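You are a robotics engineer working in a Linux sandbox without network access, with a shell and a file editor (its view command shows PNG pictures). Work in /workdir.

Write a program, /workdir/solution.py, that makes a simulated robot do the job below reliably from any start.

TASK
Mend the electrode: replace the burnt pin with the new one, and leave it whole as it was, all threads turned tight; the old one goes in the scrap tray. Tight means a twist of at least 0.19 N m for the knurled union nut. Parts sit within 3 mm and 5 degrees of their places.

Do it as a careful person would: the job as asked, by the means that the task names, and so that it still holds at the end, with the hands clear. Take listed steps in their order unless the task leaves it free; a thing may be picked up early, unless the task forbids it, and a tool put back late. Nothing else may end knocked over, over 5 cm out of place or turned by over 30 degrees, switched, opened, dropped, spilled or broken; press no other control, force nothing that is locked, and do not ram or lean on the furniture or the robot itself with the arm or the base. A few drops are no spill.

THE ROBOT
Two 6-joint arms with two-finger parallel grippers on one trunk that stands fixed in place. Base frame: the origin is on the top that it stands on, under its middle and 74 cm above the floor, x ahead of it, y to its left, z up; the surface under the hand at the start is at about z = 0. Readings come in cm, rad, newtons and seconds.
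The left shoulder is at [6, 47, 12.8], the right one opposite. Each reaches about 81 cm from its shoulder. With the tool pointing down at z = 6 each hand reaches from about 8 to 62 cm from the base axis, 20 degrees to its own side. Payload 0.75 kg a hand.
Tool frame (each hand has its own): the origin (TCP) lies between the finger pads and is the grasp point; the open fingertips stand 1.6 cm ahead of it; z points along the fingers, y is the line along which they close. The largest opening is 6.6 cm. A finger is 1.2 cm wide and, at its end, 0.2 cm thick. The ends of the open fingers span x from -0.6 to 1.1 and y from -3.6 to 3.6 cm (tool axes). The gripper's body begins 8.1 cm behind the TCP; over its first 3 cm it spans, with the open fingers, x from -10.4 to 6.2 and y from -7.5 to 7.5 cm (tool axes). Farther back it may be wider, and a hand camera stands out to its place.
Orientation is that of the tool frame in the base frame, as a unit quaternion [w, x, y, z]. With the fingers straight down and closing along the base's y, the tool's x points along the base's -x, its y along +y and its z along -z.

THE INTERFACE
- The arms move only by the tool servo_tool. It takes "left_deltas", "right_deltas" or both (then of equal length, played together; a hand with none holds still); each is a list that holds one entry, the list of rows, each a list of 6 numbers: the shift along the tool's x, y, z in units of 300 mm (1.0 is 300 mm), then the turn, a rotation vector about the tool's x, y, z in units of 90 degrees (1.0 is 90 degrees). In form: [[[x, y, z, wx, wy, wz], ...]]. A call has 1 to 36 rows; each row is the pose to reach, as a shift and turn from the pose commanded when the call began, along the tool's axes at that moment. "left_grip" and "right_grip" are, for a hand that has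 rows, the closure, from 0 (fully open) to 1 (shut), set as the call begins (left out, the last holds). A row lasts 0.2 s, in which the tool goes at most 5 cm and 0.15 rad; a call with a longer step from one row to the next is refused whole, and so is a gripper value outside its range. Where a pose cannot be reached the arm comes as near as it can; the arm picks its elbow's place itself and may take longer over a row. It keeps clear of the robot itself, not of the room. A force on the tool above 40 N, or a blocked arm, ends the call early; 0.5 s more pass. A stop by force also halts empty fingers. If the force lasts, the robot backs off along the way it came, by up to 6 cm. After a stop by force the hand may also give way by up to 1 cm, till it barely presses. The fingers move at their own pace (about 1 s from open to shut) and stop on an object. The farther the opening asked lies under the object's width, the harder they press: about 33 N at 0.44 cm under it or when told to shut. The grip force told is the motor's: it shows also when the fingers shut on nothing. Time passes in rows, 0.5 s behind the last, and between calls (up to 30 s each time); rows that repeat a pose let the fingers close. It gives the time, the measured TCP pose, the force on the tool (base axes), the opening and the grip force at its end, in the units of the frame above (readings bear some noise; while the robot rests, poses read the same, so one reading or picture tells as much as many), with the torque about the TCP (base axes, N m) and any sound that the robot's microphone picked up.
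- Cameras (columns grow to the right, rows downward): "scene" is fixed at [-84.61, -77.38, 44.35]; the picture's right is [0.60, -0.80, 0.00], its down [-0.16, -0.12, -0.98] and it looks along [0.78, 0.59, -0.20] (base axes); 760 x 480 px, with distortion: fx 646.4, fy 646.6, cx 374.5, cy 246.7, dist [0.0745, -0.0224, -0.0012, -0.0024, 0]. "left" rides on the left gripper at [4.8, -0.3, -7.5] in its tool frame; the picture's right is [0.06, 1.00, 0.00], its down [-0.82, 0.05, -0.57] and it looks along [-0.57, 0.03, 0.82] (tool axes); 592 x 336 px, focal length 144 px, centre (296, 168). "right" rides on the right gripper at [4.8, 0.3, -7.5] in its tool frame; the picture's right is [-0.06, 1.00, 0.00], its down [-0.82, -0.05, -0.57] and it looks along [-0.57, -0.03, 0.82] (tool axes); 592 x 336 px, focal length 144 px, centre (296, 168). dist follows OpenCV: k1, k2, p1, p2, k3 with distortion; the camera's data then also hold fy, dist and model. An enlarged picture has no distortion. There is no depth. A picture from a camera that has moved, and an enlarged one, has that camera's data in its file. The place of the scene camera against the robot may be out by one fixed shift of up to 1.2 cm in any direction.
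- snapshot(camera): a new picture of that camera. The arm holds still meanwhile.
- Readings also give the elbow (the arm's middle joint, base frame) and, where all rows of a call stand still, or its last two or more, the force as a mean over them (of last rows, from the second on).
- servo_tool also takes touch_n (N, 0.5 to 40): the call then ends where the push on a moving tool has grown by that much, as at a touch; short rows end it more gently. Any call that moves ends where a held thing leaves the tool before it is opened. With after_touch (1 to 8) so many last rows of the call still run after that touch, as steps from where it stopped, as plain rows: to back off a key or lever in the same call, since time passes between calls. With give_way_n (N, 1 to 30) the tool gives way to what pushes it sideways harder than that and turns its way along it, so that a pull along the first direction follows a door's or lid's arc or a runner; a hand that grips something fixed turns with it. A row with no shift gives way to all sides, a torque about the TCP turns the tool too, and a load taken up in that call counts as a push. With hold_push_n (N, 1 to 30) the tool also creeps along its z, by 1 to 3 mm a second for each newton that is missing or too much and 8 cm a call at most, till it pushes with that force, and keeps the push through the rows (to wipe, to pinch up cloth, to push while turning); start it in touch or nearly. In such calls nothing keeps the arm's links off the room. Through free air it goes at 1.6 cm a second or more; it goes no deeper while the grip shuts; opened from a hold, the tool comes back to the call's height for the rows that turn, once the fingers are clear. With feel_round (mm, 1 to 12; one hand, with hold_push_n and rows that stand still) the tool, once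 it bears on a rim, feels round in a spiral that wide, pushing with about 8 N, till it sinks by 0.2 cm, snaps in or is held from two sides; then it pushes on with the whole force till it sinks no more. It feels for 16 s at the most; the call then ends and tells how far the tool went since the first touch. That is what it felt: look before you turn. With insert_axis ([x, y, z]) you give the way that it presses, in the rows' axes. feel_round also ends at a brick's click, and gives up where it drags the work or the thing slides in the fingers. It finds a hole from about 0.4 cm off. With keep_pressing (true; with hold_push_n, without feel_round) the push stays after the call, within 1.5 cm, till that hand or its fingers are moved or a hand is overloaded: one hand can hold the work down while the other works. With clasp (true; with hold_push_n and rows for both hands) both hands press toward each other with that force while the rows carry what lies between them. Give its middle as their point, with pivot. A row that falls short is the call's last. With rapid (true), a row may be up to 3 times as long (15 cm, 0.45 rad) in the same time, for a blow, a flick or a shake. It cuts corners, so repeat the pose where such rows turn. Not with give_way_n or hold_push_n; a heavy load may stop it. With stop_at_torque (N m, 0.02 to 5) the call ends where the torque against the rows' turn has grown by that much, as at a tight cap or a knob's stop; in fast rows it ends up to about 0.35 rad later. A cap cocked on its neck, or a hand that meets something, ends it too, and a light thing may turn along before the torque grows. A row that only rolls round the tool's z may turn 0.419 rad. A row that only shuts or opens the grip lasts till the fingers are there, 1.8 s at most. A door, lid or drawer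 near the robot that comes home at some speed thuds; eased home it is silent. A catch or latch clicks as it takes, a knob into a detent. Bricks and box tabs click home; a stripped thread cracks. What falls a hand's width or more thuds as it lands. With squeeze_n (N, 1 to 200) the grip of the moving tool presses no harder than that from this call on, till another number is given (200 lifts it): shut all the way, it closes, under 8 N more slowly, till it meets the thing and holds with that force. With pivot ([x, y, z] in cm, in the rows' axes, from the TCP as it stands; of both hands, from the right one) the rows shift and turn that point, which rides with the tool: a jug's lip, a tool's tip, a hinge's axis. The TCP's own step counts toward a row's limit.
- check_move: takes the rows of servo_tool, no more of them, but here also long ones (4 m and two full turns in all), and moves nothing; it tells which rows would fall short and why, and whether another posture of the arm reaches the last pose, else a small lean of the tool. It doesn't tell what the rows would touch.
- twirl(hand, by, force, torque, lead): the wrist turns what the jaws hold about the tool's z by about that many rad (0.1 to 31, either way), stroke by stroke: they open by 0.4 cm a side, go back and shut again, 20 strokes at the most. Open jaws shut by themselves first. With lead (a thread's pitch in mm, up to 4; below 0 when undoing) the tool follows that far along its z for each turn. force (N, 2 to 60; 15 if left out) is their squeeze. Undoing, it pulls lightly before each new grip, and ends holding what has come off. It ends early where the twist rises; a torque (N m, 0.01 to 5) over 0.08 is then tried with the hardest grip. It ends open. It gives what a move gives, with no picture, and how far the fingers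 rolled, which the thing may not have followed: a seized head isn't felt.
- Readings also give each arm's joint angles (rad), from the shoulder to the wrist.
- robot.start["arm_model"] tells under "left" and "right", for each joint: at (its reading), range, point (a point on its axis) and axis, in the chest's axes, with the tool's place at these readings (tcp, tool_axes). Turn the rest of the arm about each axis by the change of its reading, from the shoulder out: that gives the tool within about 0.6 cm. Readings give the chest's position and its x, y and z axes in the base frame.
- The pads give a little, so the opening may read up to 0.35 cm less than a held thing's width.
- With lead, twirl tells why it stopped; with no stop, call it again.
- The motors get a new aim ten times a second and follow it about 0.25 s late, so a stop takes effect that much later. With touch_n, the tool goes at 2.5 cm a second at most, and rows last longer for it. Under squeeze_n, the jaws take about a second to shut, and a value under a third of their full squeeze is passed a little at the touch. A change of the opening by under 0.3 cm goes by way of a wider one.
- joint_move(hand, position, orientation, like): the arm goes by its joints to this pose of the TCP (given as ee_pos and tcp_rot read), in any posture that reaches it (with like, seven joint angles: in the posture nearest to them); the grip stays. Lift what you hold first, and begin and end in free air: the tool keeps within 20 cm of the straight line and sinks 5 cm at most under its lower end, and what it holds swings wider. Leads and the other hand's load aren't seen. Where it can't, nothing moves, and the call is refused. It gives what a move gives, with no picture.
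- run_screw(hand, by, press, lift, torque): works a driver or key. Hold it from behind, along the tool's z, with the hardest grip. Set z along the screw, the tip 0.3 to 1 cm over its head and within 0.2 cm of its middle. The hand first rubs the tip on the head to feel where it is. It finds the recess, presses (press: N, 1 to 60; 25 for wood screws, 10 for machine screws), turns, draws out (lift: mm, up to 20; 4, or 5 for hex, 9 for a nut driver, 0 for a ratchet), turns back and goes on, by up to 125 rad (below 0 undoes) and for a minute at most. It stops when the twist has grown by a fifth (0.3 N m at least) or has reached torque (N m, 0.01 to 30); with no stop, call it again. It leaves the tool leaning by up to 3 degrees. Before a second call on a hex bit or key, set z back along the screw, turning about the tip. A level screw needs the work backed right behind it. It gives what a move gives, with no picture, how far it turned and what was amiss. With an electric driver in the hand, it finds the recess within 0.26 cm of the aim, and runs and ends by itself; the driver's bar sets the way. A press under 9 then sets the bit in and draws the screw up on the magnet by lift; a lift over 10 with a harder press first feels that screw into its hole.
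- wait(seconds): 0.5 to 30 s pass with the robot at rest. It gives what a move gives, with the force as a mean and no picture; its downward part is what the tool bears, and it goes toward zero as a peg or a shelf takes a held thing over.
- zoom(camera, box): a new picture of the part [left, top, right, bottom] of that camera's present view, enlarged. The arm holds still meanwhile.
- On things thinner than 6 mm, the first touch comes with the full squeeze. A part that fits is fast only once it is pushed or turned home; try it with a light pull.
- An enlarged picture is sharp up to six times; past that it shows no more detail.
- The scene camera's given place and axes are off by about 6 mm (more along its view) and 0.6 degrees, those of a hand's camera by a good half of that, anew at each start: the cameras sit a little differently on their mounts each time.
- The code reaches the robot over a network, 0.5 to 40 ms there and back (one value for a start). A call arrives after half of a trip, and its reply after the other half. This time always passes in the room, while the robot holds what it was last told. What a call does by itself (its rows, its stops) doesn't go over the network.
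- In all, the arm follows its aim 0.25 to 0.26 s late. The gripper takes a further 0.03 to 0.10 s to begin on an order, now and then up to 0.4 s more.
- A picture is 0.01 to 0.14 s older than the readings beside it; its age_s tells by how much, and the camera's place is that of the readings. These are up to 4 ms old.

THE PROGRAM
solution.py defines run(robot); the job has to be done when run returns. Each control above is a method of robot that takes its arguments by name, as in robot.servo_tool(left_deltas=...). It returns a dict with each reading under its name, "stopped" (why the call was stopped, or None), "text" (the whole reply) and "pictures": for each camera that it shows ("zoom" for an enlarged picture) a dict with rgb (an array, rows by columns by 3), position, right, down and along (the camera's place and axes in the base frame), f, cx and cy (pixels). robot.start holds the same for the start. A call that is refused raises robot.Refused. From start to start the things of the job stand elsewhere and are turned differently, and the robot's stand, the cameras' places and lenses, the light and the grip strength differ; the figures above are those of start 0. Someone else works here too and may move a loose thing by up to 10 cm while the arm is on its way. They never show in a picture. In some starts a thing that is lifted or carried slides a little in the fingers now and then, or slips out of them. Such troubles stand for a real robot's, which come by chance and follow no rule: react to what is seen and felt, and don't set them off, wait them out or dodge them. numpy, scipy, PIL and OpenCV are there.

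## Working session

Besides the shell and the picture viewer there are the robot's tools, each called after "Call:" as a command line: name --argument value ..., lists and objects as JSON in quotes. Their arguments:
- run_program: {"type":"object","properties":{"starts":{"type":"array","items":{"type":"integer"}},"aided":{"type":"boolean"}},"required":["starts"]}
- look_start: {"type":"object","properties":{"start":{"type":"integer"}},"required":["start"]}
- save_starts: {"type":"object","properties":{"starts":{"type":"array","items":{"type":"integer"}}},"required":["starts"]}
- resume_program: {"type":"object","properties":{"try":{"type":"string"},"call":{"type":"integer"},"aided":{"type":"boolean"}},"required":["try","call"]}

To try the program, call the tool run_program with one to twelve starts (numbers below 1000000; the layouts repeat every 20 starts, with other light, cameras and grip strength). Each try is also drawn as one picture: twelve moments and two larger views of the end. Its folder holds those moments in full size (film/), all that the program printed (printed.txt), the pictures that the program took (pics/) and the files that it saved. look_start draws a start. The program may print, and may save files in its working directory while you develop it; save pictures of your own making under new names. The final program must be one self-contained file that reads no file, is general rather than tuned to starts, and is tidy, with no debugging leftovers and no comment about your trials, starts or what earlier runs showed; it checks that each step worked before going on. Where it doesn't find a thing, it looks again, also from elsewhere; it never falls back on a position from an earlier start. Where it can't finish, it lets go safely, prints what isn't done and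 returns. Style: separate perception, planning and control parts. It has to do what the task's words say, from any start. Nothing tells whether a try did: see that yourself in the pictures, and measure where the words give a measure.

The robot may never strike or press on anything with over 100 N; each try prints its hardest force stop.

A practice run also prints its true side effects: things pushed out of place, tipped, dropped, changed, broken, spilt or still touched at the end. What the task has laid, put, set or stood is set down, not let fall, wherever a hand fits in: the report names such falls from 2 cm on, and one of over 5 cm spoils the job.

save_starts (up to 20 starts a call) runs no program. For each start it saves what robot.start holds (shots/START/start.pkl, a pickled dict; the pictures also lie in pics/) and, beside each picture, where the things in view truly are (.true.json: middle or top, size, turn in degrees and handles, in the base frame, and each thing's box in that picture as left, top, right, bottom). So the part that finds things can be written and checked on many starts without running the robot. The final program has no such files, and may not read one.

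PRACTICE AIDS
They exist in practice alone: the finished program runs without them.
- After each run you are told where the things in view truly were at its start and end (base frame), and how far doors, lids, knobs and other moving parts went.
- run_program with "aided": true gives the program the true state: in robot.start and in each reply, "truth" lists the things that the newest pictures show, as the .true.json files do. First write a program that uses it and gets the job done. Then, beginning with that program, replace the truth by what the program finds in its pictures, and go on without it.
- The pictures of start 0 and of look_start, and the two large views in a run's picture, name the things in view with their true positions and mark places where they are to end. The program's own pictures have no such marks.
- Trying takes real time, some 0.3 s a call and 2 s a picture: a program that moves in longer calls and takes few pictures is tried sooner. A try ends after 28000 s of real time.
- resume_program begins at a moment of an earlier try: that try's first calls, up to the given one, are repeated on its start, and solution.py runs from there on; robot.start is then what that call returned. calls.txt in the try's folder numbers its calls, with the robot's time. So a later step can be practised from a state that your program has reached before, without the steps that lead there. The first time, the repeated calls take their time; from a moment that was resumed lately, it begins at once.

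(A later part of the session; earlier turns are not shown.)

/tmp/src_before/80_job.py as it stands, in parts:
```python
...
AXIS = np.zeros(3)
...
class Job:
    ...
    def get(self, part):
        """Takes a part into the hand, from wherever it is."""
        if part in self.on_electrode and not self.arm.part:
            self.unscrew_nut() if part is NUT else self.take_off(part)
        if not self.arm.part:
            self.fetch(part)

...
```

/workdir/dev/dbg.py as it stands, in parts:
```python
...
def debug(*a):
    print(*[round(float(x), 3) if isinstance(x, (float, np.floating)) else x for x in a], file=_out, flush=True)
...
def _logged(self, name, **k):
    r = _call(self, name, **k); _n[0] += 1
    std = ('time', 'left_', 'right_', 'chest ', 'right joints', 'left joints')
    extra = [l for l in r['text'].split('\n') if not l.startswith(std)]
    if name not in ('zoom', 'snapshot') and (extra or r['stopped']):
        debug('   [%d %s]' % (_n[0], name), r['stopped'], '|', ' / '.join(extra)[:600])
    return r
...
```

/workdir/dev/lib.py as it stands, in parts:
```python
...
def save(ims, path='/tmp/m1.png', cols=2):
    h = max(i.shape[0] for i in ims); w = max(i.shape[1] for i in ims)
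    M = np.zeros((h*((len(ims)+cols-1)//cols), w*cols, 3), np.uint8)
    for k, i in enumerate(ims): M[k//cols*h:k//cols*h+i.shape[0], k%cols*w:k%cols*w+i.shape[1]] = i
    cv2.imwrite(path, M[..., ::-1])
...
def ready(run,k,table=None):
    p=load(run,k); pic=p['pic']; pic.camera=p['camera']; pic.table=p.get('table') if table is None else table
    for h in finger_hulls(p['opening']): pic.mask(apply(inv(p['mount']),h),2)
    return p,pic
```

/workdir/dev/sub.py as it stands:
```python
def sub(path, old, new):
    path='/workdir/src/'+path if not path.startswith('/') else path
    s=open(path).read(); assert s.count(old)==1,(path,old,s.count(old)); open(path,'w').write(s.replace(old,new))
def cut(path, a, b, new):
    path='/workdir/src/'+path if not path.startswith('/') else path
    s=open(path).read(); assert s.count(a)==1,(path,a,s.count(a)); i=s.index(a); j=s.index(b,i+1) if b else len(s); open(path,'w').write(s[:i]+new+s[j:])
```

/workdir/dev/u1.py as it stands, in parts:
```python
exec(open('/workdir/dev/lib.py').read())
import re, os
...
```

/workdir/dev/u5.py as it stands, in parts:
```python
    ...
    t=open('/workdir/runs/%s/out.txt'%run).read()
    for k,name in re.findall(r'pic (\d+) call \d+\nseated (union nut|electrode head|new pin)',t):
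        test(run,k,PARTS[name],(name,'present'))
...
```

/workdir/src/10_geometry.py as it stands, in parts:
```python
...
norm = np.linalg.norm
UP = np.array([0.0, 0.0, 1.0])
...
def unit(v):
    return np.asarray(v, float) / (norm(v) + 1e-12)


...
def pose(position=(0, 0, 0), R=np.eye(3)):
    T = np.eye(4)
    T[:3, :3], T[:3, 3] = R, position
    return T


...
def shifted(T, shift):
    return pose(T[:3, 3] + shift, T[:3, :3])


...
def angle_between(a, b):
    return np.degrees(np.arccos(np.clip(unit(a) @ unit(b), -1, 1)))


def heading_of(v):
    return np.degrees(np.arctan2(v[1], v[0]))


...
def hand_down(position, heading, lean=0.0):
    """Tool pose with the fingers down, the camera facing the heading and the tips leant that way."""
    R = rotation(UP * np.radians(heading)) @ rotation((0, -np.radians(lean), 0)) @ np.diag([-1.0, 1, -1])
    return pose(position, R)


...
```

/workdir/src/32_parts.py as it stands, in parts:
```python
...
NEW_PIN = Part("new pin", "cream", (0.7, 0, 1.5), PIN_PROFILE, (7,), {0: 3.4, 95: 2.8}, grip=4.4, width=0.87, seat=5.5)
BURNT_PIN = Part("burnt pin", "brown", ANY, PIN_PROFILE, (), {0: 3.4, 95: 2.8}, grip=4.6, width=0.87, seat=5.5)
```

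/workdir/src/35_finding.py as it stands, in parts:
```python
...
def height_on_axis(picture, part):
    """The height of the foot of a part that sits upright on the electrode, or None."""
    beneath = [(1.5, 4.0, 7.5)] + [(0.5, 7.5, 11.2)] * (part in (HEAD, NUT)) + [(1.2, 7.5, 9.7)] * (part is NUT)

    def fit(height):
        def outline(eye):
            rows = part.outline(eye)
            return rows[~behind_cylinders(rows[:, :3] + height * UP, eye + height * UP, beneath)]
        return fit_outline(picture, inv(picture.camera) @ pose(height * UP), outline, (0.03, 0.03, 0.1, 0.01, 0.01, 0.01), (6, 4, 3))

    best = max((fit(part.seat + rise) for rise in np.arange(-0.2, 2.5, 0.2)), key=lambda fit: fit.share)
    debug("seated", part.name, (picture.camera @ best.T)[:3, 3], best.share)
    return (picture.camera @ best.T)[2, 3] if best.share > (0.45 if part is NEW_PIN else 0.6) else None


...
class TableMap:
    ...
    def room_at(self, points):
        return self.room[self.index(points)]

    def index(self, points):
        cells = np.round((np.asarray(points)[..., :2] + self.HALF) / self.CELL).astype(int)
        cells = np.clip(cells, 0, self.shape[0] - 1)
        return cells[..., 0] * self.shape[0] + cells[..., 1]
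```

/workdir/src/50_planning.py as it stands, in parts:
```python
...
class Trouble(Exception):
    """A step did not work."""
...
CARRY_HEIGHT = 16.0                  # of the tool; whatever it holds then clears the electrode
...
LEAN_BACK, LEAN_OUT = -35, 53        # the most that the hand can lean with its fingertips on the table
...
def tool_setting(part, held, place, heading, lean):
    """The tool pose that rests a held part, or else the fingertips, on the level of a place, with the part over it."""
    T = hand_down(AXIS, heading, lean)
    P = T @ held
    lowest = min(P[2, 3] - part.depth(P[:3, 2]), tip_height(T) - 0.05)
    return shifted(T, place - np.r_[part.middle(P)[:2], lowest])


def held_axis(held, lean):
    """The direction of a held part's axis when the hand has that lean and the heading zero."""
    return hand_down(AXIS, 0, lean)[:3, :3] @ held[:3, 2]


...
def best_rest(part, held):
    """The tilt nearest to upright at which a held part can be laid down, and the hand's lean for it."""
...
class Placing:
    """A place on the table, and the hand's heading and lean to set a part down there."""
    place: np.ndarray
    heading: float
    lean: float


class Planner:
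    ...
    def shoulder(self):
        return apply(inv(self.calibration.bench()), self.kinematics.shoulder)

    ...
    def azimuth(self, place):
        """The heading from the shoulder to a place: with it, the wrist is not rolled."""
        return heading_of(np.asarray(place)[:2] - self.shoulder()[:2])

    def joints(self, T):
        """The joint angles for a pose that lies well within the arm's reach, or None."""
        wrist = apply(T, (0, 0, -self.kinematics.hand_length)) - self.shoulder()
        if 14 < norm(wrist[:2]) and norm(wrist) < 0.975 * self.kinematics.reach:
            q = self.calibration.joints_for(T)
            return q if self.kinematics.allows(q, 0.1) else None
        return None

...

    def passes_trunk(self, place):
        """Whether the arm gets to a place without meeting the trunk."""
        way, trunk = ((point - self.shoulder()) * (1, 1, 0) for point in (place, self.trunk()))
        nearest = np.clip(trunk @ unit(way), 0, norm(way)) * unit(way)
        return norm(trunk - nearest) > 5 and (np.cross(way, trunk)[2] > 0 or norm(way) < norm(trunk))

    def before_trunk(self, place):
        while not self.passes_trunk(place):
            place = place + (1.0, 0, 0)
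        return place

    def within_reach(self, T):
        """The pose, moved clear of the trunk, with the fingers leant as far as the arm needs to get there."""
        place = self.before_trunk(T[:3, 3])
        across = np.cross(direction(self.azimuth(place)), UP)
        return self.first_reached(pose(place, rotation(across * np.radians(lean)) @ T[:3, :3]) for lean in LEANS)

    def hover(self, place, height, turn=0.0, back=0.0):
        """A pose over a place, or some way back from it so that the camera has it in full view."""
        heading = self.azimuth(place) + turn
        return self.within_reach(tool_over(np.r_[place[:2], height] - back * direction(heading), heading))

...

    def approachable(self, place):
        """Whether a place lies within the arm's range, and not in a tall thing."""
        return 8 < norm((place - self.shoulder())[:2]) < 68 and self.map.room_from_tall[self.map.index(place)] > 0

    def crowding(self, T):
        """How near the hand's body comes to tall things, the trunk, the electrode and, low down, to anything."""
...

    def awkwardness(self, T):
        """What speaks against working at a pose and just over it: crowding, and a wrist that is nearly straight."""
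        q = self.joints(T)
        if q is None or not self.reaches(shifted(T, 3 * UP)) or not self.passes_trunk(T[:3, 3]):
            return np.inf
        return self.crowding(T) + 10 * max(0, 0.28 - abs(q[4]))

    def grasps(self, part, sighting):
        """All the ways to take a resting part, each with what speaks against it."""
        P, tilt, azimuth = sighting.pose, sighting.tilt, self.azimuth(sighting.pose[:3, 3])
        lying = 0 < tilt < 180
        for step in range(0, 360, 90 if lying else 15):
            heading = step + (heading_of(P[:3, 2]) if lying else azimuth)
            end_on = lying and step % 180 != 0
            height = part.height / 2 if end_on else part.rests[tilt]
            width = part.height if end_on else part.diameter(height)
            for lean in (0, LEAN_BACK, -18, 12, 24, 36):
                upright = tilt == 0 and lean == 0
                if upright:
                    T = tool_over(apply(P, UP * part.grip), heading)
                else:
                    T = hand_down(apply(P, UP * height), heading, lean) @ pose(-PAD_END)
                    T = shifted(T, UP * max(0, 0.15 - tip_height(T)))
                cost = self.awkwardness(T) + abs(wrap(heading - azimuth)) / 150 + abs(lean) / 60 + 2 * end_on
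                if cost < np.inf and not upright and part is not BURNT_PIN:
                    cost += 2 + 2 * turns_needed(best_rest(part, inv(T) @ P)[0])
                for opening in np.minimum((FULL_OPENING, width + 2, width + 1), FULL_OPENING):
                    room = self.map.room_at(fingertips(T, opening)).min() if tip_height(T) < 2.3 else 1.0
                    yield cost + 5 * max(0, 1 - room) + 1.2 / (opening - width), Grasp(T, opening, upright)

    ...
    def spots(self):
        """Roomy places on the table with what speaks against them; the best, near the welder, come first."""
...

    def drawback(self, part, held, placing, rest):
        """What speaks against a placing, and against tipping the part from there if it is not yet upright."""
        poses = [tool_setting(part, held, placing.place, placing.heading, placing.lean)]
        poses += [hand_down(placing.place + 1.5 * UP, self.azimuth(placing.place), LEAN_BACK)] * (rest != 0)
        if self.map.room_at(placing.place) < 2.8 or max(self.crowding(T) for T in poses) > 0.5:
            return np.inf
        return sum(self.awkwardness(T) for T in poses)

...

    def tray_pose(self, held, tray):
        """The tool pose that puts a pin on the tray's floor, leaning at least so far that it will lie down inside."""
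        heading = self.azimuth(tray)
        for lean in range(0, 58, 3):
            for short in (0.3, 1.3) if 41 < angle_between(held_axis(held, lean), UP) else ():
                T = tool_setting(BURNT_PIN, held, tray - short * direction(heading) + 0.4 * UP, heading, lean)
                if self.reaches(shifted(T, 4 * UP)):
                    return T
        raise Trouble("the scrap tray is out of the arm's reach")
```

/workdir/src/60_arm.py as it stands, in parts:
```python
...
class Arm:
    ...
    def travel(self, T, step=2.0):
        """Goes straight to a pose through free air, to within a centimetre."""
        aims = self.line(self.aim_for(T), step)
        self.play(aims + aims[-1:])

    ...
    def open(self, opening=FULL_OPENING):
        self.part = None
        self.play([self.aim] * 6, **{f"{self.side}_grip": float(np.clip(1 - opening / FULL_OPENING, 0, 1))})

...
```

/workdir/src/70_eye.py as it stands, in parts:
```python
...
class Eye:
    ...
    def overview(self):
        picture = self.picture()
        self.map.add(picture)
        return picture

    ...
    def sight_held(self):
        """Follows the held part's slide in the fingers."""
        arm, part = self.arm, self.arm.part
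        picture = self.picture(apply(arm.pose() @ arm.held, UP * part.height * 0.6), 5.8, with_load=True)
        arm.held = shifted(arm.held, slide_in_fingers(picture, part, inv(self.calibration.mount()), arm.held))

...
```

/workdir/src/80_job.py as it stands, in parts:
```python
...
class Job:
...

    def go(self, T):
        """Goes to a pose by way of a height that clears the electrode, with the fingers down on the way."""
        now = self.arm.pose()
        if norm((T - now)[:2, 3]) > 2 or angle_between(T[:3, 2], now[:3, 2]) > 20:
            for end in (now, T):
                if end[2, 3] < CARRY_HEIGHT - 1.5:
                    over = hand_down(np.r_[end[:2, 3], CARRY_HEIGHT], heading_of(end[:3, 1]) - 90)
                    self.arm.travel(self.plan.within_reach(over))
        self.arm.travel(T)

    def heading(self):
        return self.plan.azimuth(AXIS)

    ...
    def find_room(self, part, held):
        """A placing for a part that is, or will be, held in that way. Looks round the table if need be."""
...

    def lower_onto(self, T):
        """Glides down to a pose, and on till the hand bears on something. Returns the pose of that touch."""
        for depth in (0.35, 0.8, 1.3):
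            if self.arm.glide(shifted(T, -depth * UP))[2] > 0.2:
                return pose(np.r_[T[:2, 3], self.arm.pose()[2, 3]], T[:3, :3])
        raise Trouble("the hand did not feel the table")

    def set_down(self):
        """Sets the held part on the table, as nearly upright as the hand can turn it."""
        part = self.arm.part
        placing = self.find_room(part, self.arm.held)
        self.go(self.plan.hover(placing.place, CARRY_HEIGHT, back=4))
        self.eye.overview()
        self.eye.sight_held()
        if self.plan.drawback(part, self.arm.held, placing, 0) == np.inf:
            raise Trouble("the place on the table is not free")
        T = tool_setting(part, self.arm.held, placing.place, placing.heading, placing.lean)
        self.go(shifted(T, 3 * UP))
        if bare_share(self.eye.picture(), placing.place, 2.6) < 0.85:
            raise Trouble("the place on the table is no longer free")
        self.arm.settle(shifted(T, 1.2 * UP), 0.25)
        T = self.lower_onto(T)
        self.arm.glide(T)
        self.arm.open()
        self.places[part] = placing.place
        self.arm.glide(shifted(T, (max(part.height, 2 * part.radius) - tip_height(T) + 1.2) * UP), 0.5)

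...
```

Call:
run_program --starts '[120,121]' --aided true

```text
start 120: the program ran to its end; ended at 805 s after 402 calls; force stops 0; side effects: none; picture: runs/024_start120/film.png
truly, at the start (base frame, cm): new pin middle [18.1, -18.8, 2.9], turned -78.0 degrees; electrode head middle [8.0, -10.0, 8.4], turned -90.0 degrees; knurled union nut middle [8.0, -10.0, 7.7], turned -90.0 degrees; burnt pin middle [8.0, -10.0, 8.4], turned -90.0 degrees; pin stand middle [7.5, -26.5, 1.0], turned -90.0 degrees; leaflet middle [33.1, -1.4, 13.3], turned -91.0 degrees
truly, at the end (base frame, cm): new pin middle [18.1, -18.8, 2.9], turned -78.0 degrees; electrode head middle [22.8, -32.9, 1.4], turned -15.0 degrees; knurled union nut middle [14.8, -27.0, 1.0], turned -160.0 degrees; burnt pin middle [30.3, -35.7, 0.7], turned -7.0 degrees; pin stand middle [7.5, -26.5, 1.0], turned -90.0 degrees; leaflet middle [33.1, -1.4, 13.3], turned -91.0 degrees
RESULT union nut True 174 0
RESULT electrode head True 205 0
Trouble: the right arm fell short of its goal.
Trouble: the right arm fell short of its goal.
Trouble: the right arm fell short of its goal.
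Trouble: the right arm fell short of its goal.
Trouble: the right arm fell short of its goal.
Trouble: the right arm fell short of its goal.
Trouble: the right arm fell short of its goal.
Trouble: the right arm fell short of its goal.
RESULT burnt pin False 63 118

start 121: the program ran to its end; ended at 947 s after 472 calls; force stops 1, the hardest at 48 N; side effects: none; picture: runs/024_start121/film.png
truly, at the start (base frame, cm): new pin middle [22.1, -18.8, 2.9], turned 74.0 degrees; electrode head middle [13.0, -5.0, 8.4], turned -90.0 degrees; knurled union nut middle [13.0, -5.0, 7.7], turned -90.0 degrees; burnt pin middle [13.0, -5.0, 8.4], turned -90.0 degrees; leaflet middle [45.1, 1.0, 13.3], turned -92.0 degrees; pin stand middle [12.5, -21.5, 1.0], turned -90.0 degrees; scrap tray middle [13.5, 17.5, 1.5], turned -87.0 degrees
truly, at the end (base frame, cm): new pin middle [23.1, -15.9, 2.9], turned -109.0 degrees; electrode head middle [20.9, -25.1, 1.4], turned -63.0 degrees; knurled union nut middle [23.8, -7.8, 1.0], turned -109.0 degrees; burnt pin middle [12.8, 16.1, 1.1], turned 160.0 degrees; pin stand middle [12.5, -21.5, 1.0], turned -90.0 degrees; leaflet middle [45.1, 1.0, 13.3], turned -92.0 degrees; scrap tray middle [13.5, 17.5, 1.5], turned -87.0 degrees
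RESULT union nut True 204 0
Trouble: the place on the table is not free.
Trouble: the electrode head is no longer where it was.
RESULT electrode head True 114 0
RESULT burnt pin True 66 95
Trouble: the right arm was stopped: stopped in row 15 (right hand): the force on the tool passed its limit at 48 N (the readings are from after the stop); the commanded pose is now the measured one.
RESULT new pin True 189 0
```

```bash
cd /workdir && F='^(sight|grasp|placing|TROUBLE|RESULT|CHECK|touch|shut|follow|   \[|held|seated)'; sed -n '/CHECKPOINT/,$p' runs/024_start120/out.txt | grep -E "$F" | sed 's/np.float64//g; s/array//g' | cut -c1-260 | head -90
```

```text
CHECKPOINT 93 dropped union nut
sight union nut (([-9.11, -3.78,  2.14]), 90, (0.74))
grasp 5.025 [-8.52 -4.81  3.2 ] turn 19.353 lean 24.0 open 6.6
placing 90 24 150.0 inf None
placing 90 24 150.0 inf None
placing 90 24 150.0 -8.925 Placing(place=([ 16., -25.,   0.]), heading=(183.42275862678966), lean=np.int64(24))
follow union nut [-9.07 -3.67  2.13] 0.635 0.967
follow union nut [-9.05 -3.66  2.13] 0.572 0.867
shut 4.05
placing 90 24 150.0 -8.925 Placing(place=([ 16., -25.,   0.]), heading=(183.42275862678966), lean=np.int64(24))
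held union nut 0.587 0.583 [0.  0.  0.2]
sight union nut (([ 15.25, -25.01,   1.95]), 90, (0.79))
grasp 3.293 [ 17.2  -24.91   2.57] turn -28.932 lean -35.0 open 6.6
placing 0 53 0 -8.414 Placing(place=([ 26., -25.,   0.]), heading=(23.209890734948665), lean=np.int64(53))
follow union nut [ 15.12 -25.14   1.78] 0.805 0.984
follow union nut [ 15.12 -25.05   1.96] 0.828 0.978
shut 4.01
placing 0 53 0 -8.414 Placing(place=([ 26., -25.,   0.]), heading=(23.209890734948665), lean=np.int64(53))
held union nut 0.919 0.793 [0.   0.   0.35]
sight union nut (([ 25.93, -25.07,   0.  ]), 0, (0.91))
grasp 0.5 [ 26.11 -24.99   1.9 ] turn -0.006 lean 0.0 open 6.6
follow union nut [ 25.93 -25.12   0.04] 0.784 0.77
follow union nut [ 25.96 -25.09  -0.02] 0.642 0.795
shut 4.01
placing 0 0 0 -9.028 Placing(place=([  7., -17.,   0.]), heading=(64.74021568721449), lean=np.int64(0))
held union nut 0.682 0.729 [0.  0.  0.2]
sight union nut (([  6.91, -16.99,   0.  ]), 0, (0.94))
RESULT union nut True 174 ([14.8, -27.0, 1.0], 0)
shut 2.24
   [208 servo_tool] None | heard: thud
seated electrode head [-0.01 -0.01  7.19] 0.531
CHECKPOINT 214 dropped electrode head
sight electrode head (([-8.18, -7.54,  1.54]), 100, (0.89))
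grasp 4.732 [-7.25 -9.1   2.16] turn 21.048 lean 0.0 open 4.4
placing 100 0 150.0 -8.748 Placing(place=([ 17., -27.,   0.]), heading=(177.57624730984125), lean=np.int64(0))
follow electrode head [-8.2  -7.43  1.38] 0.867 0.942
follow electrode head [-8.2  -7.42  1.39] 0.879 0.897
touch 0.115
shut 2.31
placing 100 0 -150.0 -8.748 Placing(place=([ 17., -27.,   0.]), heading=(-122.42375269015875), lean=np.int64(0))
held electrode head 0.429 0.676 [0.  0.  0.5]
sight electrode head (([ 16.47, -27.9 ,   1.47]), 100, (0.9))
grasp 4.494 [ 17.83 -25.78   2.08] turn 27.995 lean 0.0 open 6.6
placing 100 0 0.0 -8.912 Placing(place=([ 16., -25.,   0.]), heading=(33.35568757487155), lean=np.int64(0))
follow electrode head [ 16.47 -27.92   1.58] 0.822 0.994
follow electrode head [ 16.47 -27.96   1.63] 0.843 0.993
touch 0.237
shut 2.31
placing 100 0 -0.099 -8.912 Placing(place=([ 16., -25.,   0.]), heading=(33.25706081443381), lean=np.int64(0))
held electrode head 0.899 0.912 [0.   0.   0.35]
sight electrode head (([ 14.89, -25.83,   1.51]), 100, (0.87))
grasp 3.274 [ 17.41 -24.15   1.74] turn 0.498 lean -35.0 open 6.6
placing 0 53 0 -8.414 Placing(place=([ 26., -25.,   0.]), heading=(23.154424476163477), lean=np.int64(53))
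follow electrode head [ 14.78 -25.95   1.49] 0.977 0.981
follow electrode head [ 14.76 -25.94   1.53] 1.0 0.977
touch 0.25
shut 2.31
placing 0 53 0 -8.414 Placing(place=([ 26., -25.,   0.]), heading=(23.154424476163477), lean=np.int64(53))
held electrode head 1.0 1.0 [0.   0.   0.35]
sight electrode head (([ 25.79, -25.02,  -0.  ]), 0, (0.88))
grasp 0.286 [ 25.98 -24.95   2.9 ] turn 0.007 lean 0.0 open 6.6
follow electrode head [ 25.82 -25.03  -0.02] 0.776 0.915
follow electrode head [ 25.85 -25.06  -0.02] 0.789 0.916
shut 2.31
placing 0 0 0 -9.101 Placing(place=([ 15., -23.,   0.]), heading=(38.99998529981308), lean=np.int64(0))
held electrode head 0.773 0.743 [0.  0.  0.2]
sight electrode head (([ 14.95, -22.89,   0.03]), 0, (0.93))
RESULT electrode head True 205 ([22.8, -32.9, 1.4], 0)
shut 0.85
seated burnt pin [ 0.02 -0.02  5.14] 0.603
CHECKPOINT 352 dropped burnt pin
shut 0.0
sight burnt pin (([-8.78, -3.42,  0.73]), 95, (0.89))
grasp 1.782 [-8.76 -0.72  1.96] turn -10.203 lean 24.0 open 6.6
follow burnt pin [-8.73 -3.27  0.68] 0.876 0.957
follow burnt pin [-8.73 -3.23  0.63] 0.913 0.956
touch 0.144
shut 0.85
   [383 servo_tool] None | right hand out of reach, approached as far as the arm can: row 6 (row 6: the arm would meet the robot's body; short by 1.6 cm and 0.0 rad)
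TROUBLE the right arm fell short of its goal 772.5
   [384 servo_tool] None | right hand out of reach, approached as far as the arm can: row 1 (row 1: the arm would meet the robot's body; short by 1.6 cm and 0.035 rad)
TROUBLE the right arm fell short of its goal 773.2
   [385 servo_tool] None | right hand out of reach, approached as far as the arm can: row 1 (row 1: the arm would meet the robot's body; short by 1.5 cm and 0.035 rad)
TROUBLE the right arm fell short of its goal 773.9
   [386 servo_tool] None | right hand out of reach, approached as far as the arm can: row 1 (row 1: the arm would meet the robot's body; short by 1.6 cm and 0.035 rad)
TROUBLE the right arm fell short of its goal 774.6
   [387 servo_tool] None | right hand out of reach, approached as far as the arm can: row 1 (row 1: the arm would meet the robot's body; short by 1.6 cm and 0.035 rad)
TROUBLE the right arm fell short of its goal 775.4
   [388 servo_tool] None | right hand out of reach, approached as far as the arm can: row 1 (row 1: the arm would meet the robot's body; short by 1.6 cm and 0.035 rad)
TROUBLE the right arm fell short of its goal 776.1
```

```bash
cd /workdir && F='^(sight|grasp|placing|TROUBLE|RESULT|CHECK|touch|shut|follow|   \[|held|seated)'; sed -n '/dropped electrode head/,$p' runs/024_start121/out.txt | grep -E "$F" | sed 's/np.float64//g; s/array//g' | cut -c1-220 | head -90
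```

```text
CHECKPOINT 216 dropped electrode head
sight electrode head (([-9.91, -6.97,  0.31]), 36, (0.81))
grasp 2.792 [-10.25  -5.93   2.99] turn 15.459 lean 24.0 open 6.6
placing 0 53 0 -8.704 Placing(place=([ 18., -27.,   0.]), heading=(29.49635288318922), lean=np.int64(53))
follow electrode head [-9.76 -6.91  0.44] 0.764 0.986
follow electrode head [-9.69 -7.02  0.57] 0.979 0.948
shut 2.3
placing 0 53 0 -8.704 Placing(place=([ 18., -27.,   0.]), heading=(29.49635288318922), lean=np.int64(53))
held electrode head 0.455 0.85 [-0.3  0.   0. ]
TROUBLE the place on the table is not free 525.2
placing 0 53 0 -8.799 Placing(place=([ 14., -21.,   0.]), heading=(42.97015327033504), lean=np.int64(53))
held electrode head 1.0 1.0 [0.   0.   0.35]
sight electrode head (([ 13.61, -21.24,   0.06]), 0, (0.92))
grasp 0.286 [ 13.76 -21.11   2.96] turn 0.012 lean 0.0 open 6.6
follow electrode head [ 13.29 -21.72   0.06] 0.0 0.0
TROUBLE the electrode head is no longer where it was 560.6
sight electrode head (([ 18.45, -25.32,   0.03]), 0, (0.9))
grasp 0.286 [ 18.62 -25.22   2.93] turn 0.011 lean 0.0 open 6.6
follow electrode head [ 18.53 -25.36   0.01] 0.701 0.916
follow electrode head [ 18.55 -25.38   0.01] 0.684 0.928
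shut 2.28
placing 0 0 0 -9.577 Placing(place=([  8., -20.,   0.]), heading=(53.03733561427753), lean=np.int64(0))
held electrode head 0.84 0.853 [0.  0.  0.2]
sight electrode head (([  7.8 , -20.11,   0.1 ]), 0, (0.93))
RESULT electrode head True 114 ([20.9, -25.1, 1.4], 0)
shut 0.86
seated burnt pin [ 0.01 -0.03  5.36] 0.613
CHECKPOINT 306 dropped burnt pin
shut 0.0
sight burnt pin (([ 9.22, -6.44,  0.02]), 0, (0.86))
grasp 0.214 [ 9.32 -6.25  4.62] turn 0.003 lean 0.0 open 6.6
follow burnt pin [ 9.24 -6.47  0.03] 0.989 0.876
follow burnt pin [ 9.28 -6.45 -0.02] 0.971 0.882
shut 0.86
held burnt pin 1.0 1.0 [0.  0.  0.8]
RESULT burnt pin True 66 ([12.8, 16.1, 1.1], 95)
sight new pin (([  9.02, -13.83,   0.02]), 0, (0.83))
grasp 0.214 [  9.12 -13.65   4.42] turn -0.003 lean 0.0 open 6.6
follow new pin [  9.09 -13.81   0.09] 0.839 0.941
follow new pin [  9.11 -13.82   0.05] 0.886 0.936
shut 0.86
seated new pin [-0.03  0.    5.9 ] 0.195
CHECKPOINT 370 dropped new pin
sight new pin (([  6.95, -10.69,   1.02]), 95, (0.93))
grasp 3.896 [  6.25 -14.27   1.55] turn -163.044 lean -35.0 open 6.6
placing 0 53 0 -8.794 Placing(place=([-10., -10.,   0.]), heading=(92.52005569846762), lean=np.int64(53))
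follow new pin [  7.09 -10.74   1.02] 0.957 0.942
follow new pin [  7.12 -10.69   1.04] 0.957 0.954
   [384 servo_tool] stopped in row 15 (right hand): the force on the tool passed its limit at 48 N (the readings are from after the stop); the commanded pose is now the measured one | stops so far: 1, the hardest at 48 N
   [385 wait] None | stops so far: 1, the hardest at 48 N
TROUBLE the right arm was stopped: stopped in row 15 (right hand): the force on the tool passed its limit at 48 N (the readings are from after the stop); the commanded pose is now the measured one 786.3
   [386 servo_tool] None | stops so far: 1, the hardest at 48 N
   [387 servo_tool] None | stops so far: 1, the hardest at 48 N
   [389 servo_tool] None | stops so far: 1, the hardest at 48 N
sight new pin (([  6.99, -10.68,   1.  ]), 95, (0.93))
grasp 4.316 [  6.51 -13.07   1.76] turn 16.377 lean 0.0 open 6.6
placing 95 0 -150.0 -8.947 Placing(place=([  9., -28.,   0.]), heading=(-111.48436286884574), lean=np.int64(0))
   [392 servo_tool] None | stops so far: 1, the hardest at 48 N
   [393 servo_tool] None | stops so far: 1, the hardest at 48 N
   [394 servo_tool] None | stops so far: 1, the hardest at 48 N
follow new pin [  7.04 -10.67   0.97] 0.964 0.912
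   [396 servo_tool] None | stops so far: 1, the hardest at 48 N
follow new pin [  7.05 -10.69   0.99] 0.964 0.912
   [398 servo_tool] None | stops so far: 1, the hardest at 48 N
touch 0.186
   [399 servo_tool] None | stops so far: 1, the hardest at 48 N
   [400 servo_tool] None | stops so far: 1, the hardest at 48 N
shut 0.86
   [401 servo_tool] None | stops so far: 1, the hardest at 48 N
placing 95 0 -150.0 -8.947 Placing(place=([  9., -28.,   0.]), heading=(-111.48436286884574), lean=np.int64(0))
   [402 servo_tool] None | stops so far: 1, the hardest at 48 N
   [403 servo_tool] None | stops so far: 1, the hardest at 48 N
held new pin 1.0 1.0 [0.  0.  0.5]
   [406 servo_tool] None | stops so far: 1, the hardest at 48 N
   [407 servo_tool] None | stops so far: 1, the hardest at 48 N
   [409 servo_tool] None | stops so far: 1, the hardest at 48 N
   [410 servo_tool] None | stops so far: 1, the hardest at 48 N
   [411 servo_tool] None | stops so far: 1, the hardest at 48 N
   [412 servo_tool] None | stops so far: 1, the hardest at 48 N
   [413 servo_tool] None | stops so far: 1, the hardest at 48 N
   [414 servo_tool] None | stops so far: 1, the hardest at 48 N
   [416 servo_tool] None | stops so far: 1, the hardest at 48 N
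sight new pin (([  7.98, -30.51,   1.07]), 95, (0.93))
grasp 3.226 [  9.3  -27.1    1.55] turn 29.031 lean -35.0 open 6.6
placing 0 53 0 -9.058 Placing(place=([ 16., -23.,   0.]), heading=(37.69165941421912), lean=np.int64(53))
   [419 servo_tool] None | stops so far: 1, the hardest at 48 N
   [420 servo_tool] None | stops so far: 1, the hardest at 48 N
   [421 servo_tool] None | stops so far: 1, the hardest at 48 N
   [422 servo_tool] None | stops so far: 1, the hardest at 48 N
follow new pin [  7.93 -30.51   0.95] 0.957 0.94
```

```bash
cd /workdir && sed -n '/dropped new pin/,/TROUBLE/p' runs/024_start121/out.txt | sed 's/np.float64//g; s/array//g' | cut -c1-220; sed -n '378,386p' runs/024_start121/calls.txt | cut -c1-300; python3 - <<'EOF'
exec(open('/workdir/dev/lib.py').read())
import re
t=open('/workdir/runs/024_start121/out.txt').read(); t=t[t.index('dropped new pin'):]
ks=[int(k) for k in re.findall(r'pic (\d+)',t)][:6]
ims=[]
for k in ks:
    p,pic=ready('024_start121',k); print(k,np.degrees(p['joints']).round(0),p['tool'][:3,3]); ims.append(pic.rgb)
save(ims,cols=3)
EOF
```

```text
CHECKPOINT 370 dropped new pin
  pic 93 call 372
  pic 94 call 374
   rests [(0, 0.24), (95, 0.39), (95, 0.93)]
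sight new pin (([  6.95, -10.69,   1.02]), 95, (0.93))
  pic 95 call 375
grasp 3.896 [  6.25 -14.27   1.55] turn -163.044 lean -35.0 open 6.6
placing 0 53 0 -8.794 Placing(place=([-10., -10.,   0.]), heading=(92.52005569846762), lean=np.int64(53))
glide [  6.25 -14.27   4.42] miss [ 0.11 -0.08  0.08] [-0.04 -0.22 -0.02]
  sag [ 0.17 10.66  7.96 -8.09  1.59  6.26]
  pic 96 call 380
follow new pin [  7.09 -10.74   1.02] 0.957 0.942
glide [  6.38 -14.32   2.7 ] miss [-0.01  0.18  0.2 ] [ 0.32 -0.3   0.11]
glide [  6.38 -14.32   2.7 ] miss [ 0.   -0.09 -0.07] [-0.34  0.    0.27]
  sag [  3.68   7.57   5.54 -13.27   0.23   9.74]
  pic 97 call 383
follow new pin [  7.12 -10.69   1.04] 0.957 0.954
   [384 servo_tool] stopped in row 15 (right hand): the force on the tool passed its limit at 48 N (the readings are from after the stop); the commanded pose is now the measured one | stops so far: 1, the hardest at 48 N
   [385 wait] None | stops so far: 1, the hardest at 48 N
TROUBLE the right arm was stopped: stopped in row 15 (right hand): the force on the tool passed its limit at 48 N (the readings are from after the stop); the commanded pose is now the measured one 786.3
378 773.2 s servo_tool
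379 776.0 s servo_tool
380 776.0 s zoom
381 779.0 s servo_tool
382 780.9 s servo_tool
383 780.9 s zoom
384 784.3 s servo_tool
385 786.3 s wait
386 792.3 s servo_tool
93 [ 63.  -2. 105.   2.  81.  -7.] [  6.607 -11.581  16.739]
94 [ 62.  -7. 110.   2.  80.  -7.] [  6.061 -14.052  16.838]
95 [ 62.  -7. 110.   2.  80.  -7.] [  6.061 -14.052  16.838]
96 [ 52. -10. 149.  61.  20.  93.] [  6.351 -14.352   4.506]
97 [ 52.  -5. 150.  77.  19.  76.] [  6.383 -14.412   2.625]
98 [ 63.  -7. 111.   3.  81.  -7.] [  5.59  -14.185  16.358]
```

View /tmp/m1.png

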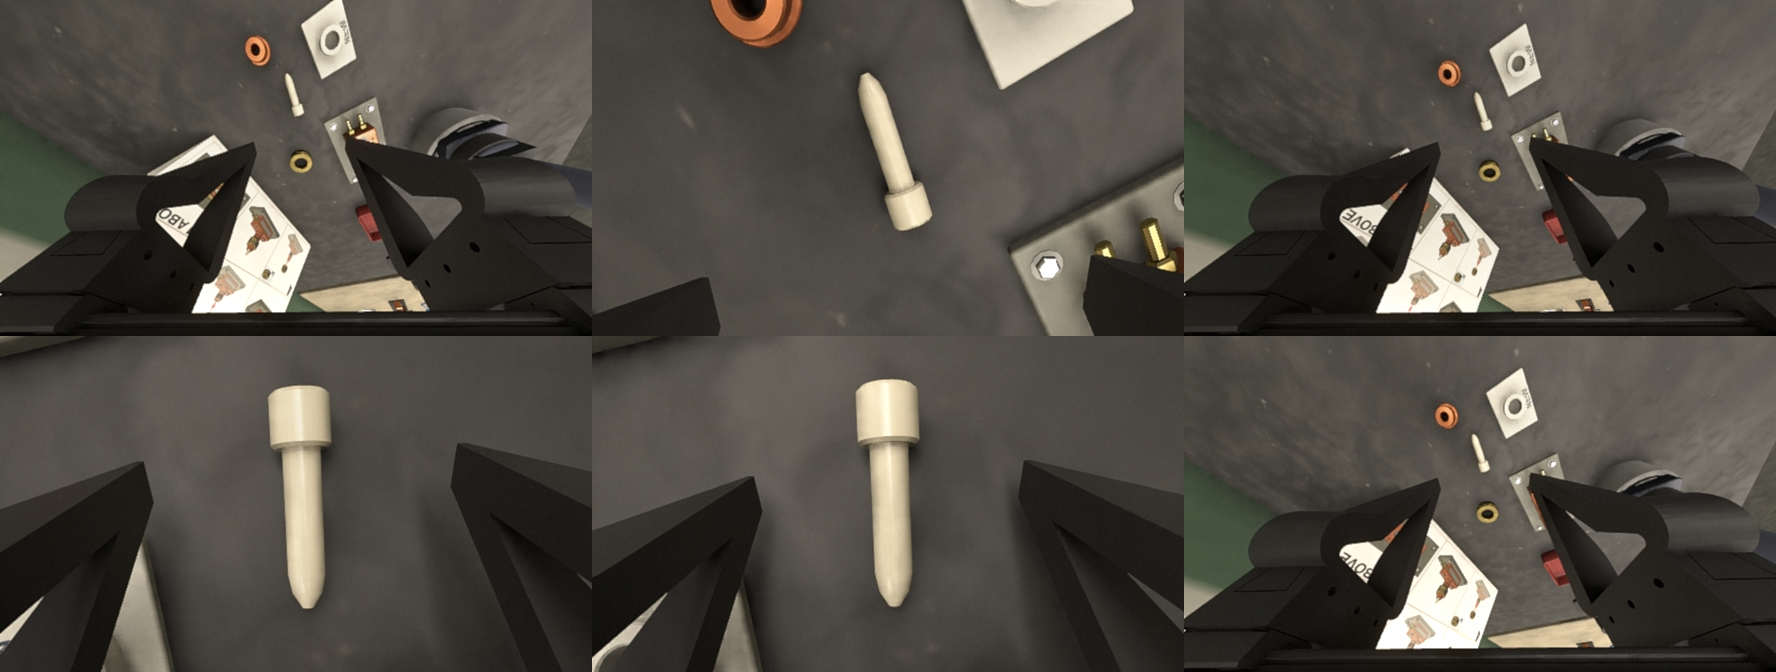

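```bash
cd /workdir && python3 - <<'EOF'
exec(open('/workdir/dev/sub.py').read())
sub('35_finding.py', "if best.share > (0.45 if part is NEW_PIN else 0.6) else None", "if best.share > {NEW_PIN: 0.4, BURNT_PIN: 0.8}.get(part, 0.62) else None")
cut('50_planning.py', '    def passes_trunk(self, place):', '    def before_trunk', '''    def passing_distance(self, start, end):
        """How near a straight way comes to the trunk, seen from above."""
        way, trunk = (end - start)[:2], (self.trunk() - start)[:2]
        return norm(trunk - np.clip(trunk @ unit(way), 0, norm(way)) * unit(way))

    def passes_trunk(self, place):
        """Whether the arm gets to a place without meeting the trunk."""
        way, trunk = ((point - self.shoulder()) * (1, 1, 0) for point in (place, self.trunk()))
        in_front = np.cross(way, trunk)[2] > 0 or norm(way) < norm(trunk)
        return in_front and self.passing_distance(self.shoulder(), place) > 5

''')
sub('50_planning.py', '''    def approachable(self, place):''', '''    def route(self, start, goal):
        """Poses that lead to a goal: up clear of the electrode, across with the fingers down, and round the trunk."""
        def over(T):
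            return self.within_reach(hand_down(np.r_[T[:2, 3], CARRY_HEIGHT], heading_of(T[:3, 1]) - 90))

        if norm((goal - start)[:2, 3]) < 2 and angle_between(goal[:3, 2], start[:3, 2]) < 20:
            return [goal]
        up, down = ([over(T)] if T[2, 3] < CARRY_HEIGHT - 1.5 else [] for T in (start, goal))
        detour = [self.hover(AXIS, CARRY_HEIGHT)] if self.passing_distance(start[:3, 3], goal[:3, 3]) < 7.5 else []
        return up + detour + down + [goal]

    def approachable(self, place):''')
cut('80_job.py', '    def go(self, T):', '    def heading(self):', '''    def go(self, goal):
        for T in self.plan.route(self.arm.pose(), goal):
            self.arm.travel(T)

''')
cut('50_planning.py', '    def awkwardness(self, T):', '    def grasps(', '''    def awkwardness(self, T):
        """What speaks against working at a pose: crowding, a wrist that is nearly straight, a rolled forearm."""
        postures = [self.joints(T), self.joints(shifted(T, 3 * UP))]
        if any(q is None or abs(q[4]) < 0.2 or abs(q[3]) > 1.0 for q in postures) or not self.passes_trunk(T[:3, 3]):
            return np.inf
        return self.crowding(T) + 5 * max(0, 0.35 - abs(postures[0][4]))

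''')
cut('50_planning.py', '    def drawback(self, part', '    def tray_pose(', '''    def drawback(self, part, held, placing):
        """What speaks against a placing, and against tipping the part from there if it is not yet upright."""
        poses = [tool_setting(part, held, placing.place, placing.heading, placing.lean)]
        if placing.tilt != 0:
            top = heading_of((poses[0] @ held)[:3, 2]) if placing.tilt < 180 else self.azimuth(placing.place)
            poses.append(hand_down(placing.place + 1.5 * UP, top, LEAN_BACK))
        if self.map.room_at(placing.place) < 2.8 or max(self.crowding(T) for T in poses) > 0.5:
            return np.inf
        return sum(self.awkwardness(T) for T in poses)

    def placing(self, part, held):
        """Where and how to set a held part down, as nearly upright as it goes and with its top outward, or None."""
        tilt, lean = best_rest(part, held)
        turn = np.clip(-heading_of(held_axis(held, lean)), -155, 155) if 0 < tilt < 180 else 0
        least, best = np.inf, None
        for cost, place in self.spots():
            if cost >= least:
                break
            placing = Placing(place, self.azimuth(place) + turn, lean, tilt)
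            cost += 4 * self.drawback(part, held, placing)
            if cost < least:
                least, best = cost, placing
        debug("placing", tilt, lean, turn, least, best and best.place)
        return best

''')
sub('50_planning.py', '''    """A place on the table, and the hand's heading and lean to set a part down there."""
    place: np.ndarray
    heading: float
    lean: float
''', '''    """A place on the table, the hand's heading and lean to set a part down there, and the part's tilt then."""
    place: np.ndarray
    heading: float
    lean: float
    tilt: float
''')
cut('80_job.py', '''        placing = self.find_room(part, self.arm.held)
        self.go(self.plan.hover(placing.place''', '        T = tool_setting(part, self.arm.held', '''        placing = self.approach_room()
        self.eye.sight_held()
''')
sub('80_job.py', '''    def lower_onto(self, T):''', '''    def approach_room(self):
        """Carries the held part to a placing that still looks free from close by."""
        for _ in range(4):
            placing = self.find_room(self.arm.part, self.arm.held)
            self.go(self.plan.hover(placing.place, CARRY_HEIGHT, back=4))
            self.eye.overview()
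            if self.plan.drawback(self.arm.part, self.arm.held, placing) < np.inf:
                return placing
        raise Trouble("no place on the table stays free")

    def lower_onto(self, T):''')
sub('/workdir/dev/dbg.py', "std = ('time',", "std = ('stops so far', 'time',")
EOF
dev/build.sh dev/y2.py; cat > dev/log.sh <<'EOF'
#!/bin/bash
# log.sh run [from-pattern] [n]
sed -n "/${2:-CHECKPOINT}/,\$p" /workdir/runs/$1/out.txt | grep -E '^(sight|grasp|placing|TROUBLE|RESULT|CHECK|touch|shut|follow|   \[|held|seated|contents|tray)' | sed 's/np.float64//g; s/array//g; s/np.int64//g; s/electrode //; s/union //' | cut -c1-170 | head -${3:-60}
EOF
chmod +x dev/log.sh
```

```text
(no output)
```

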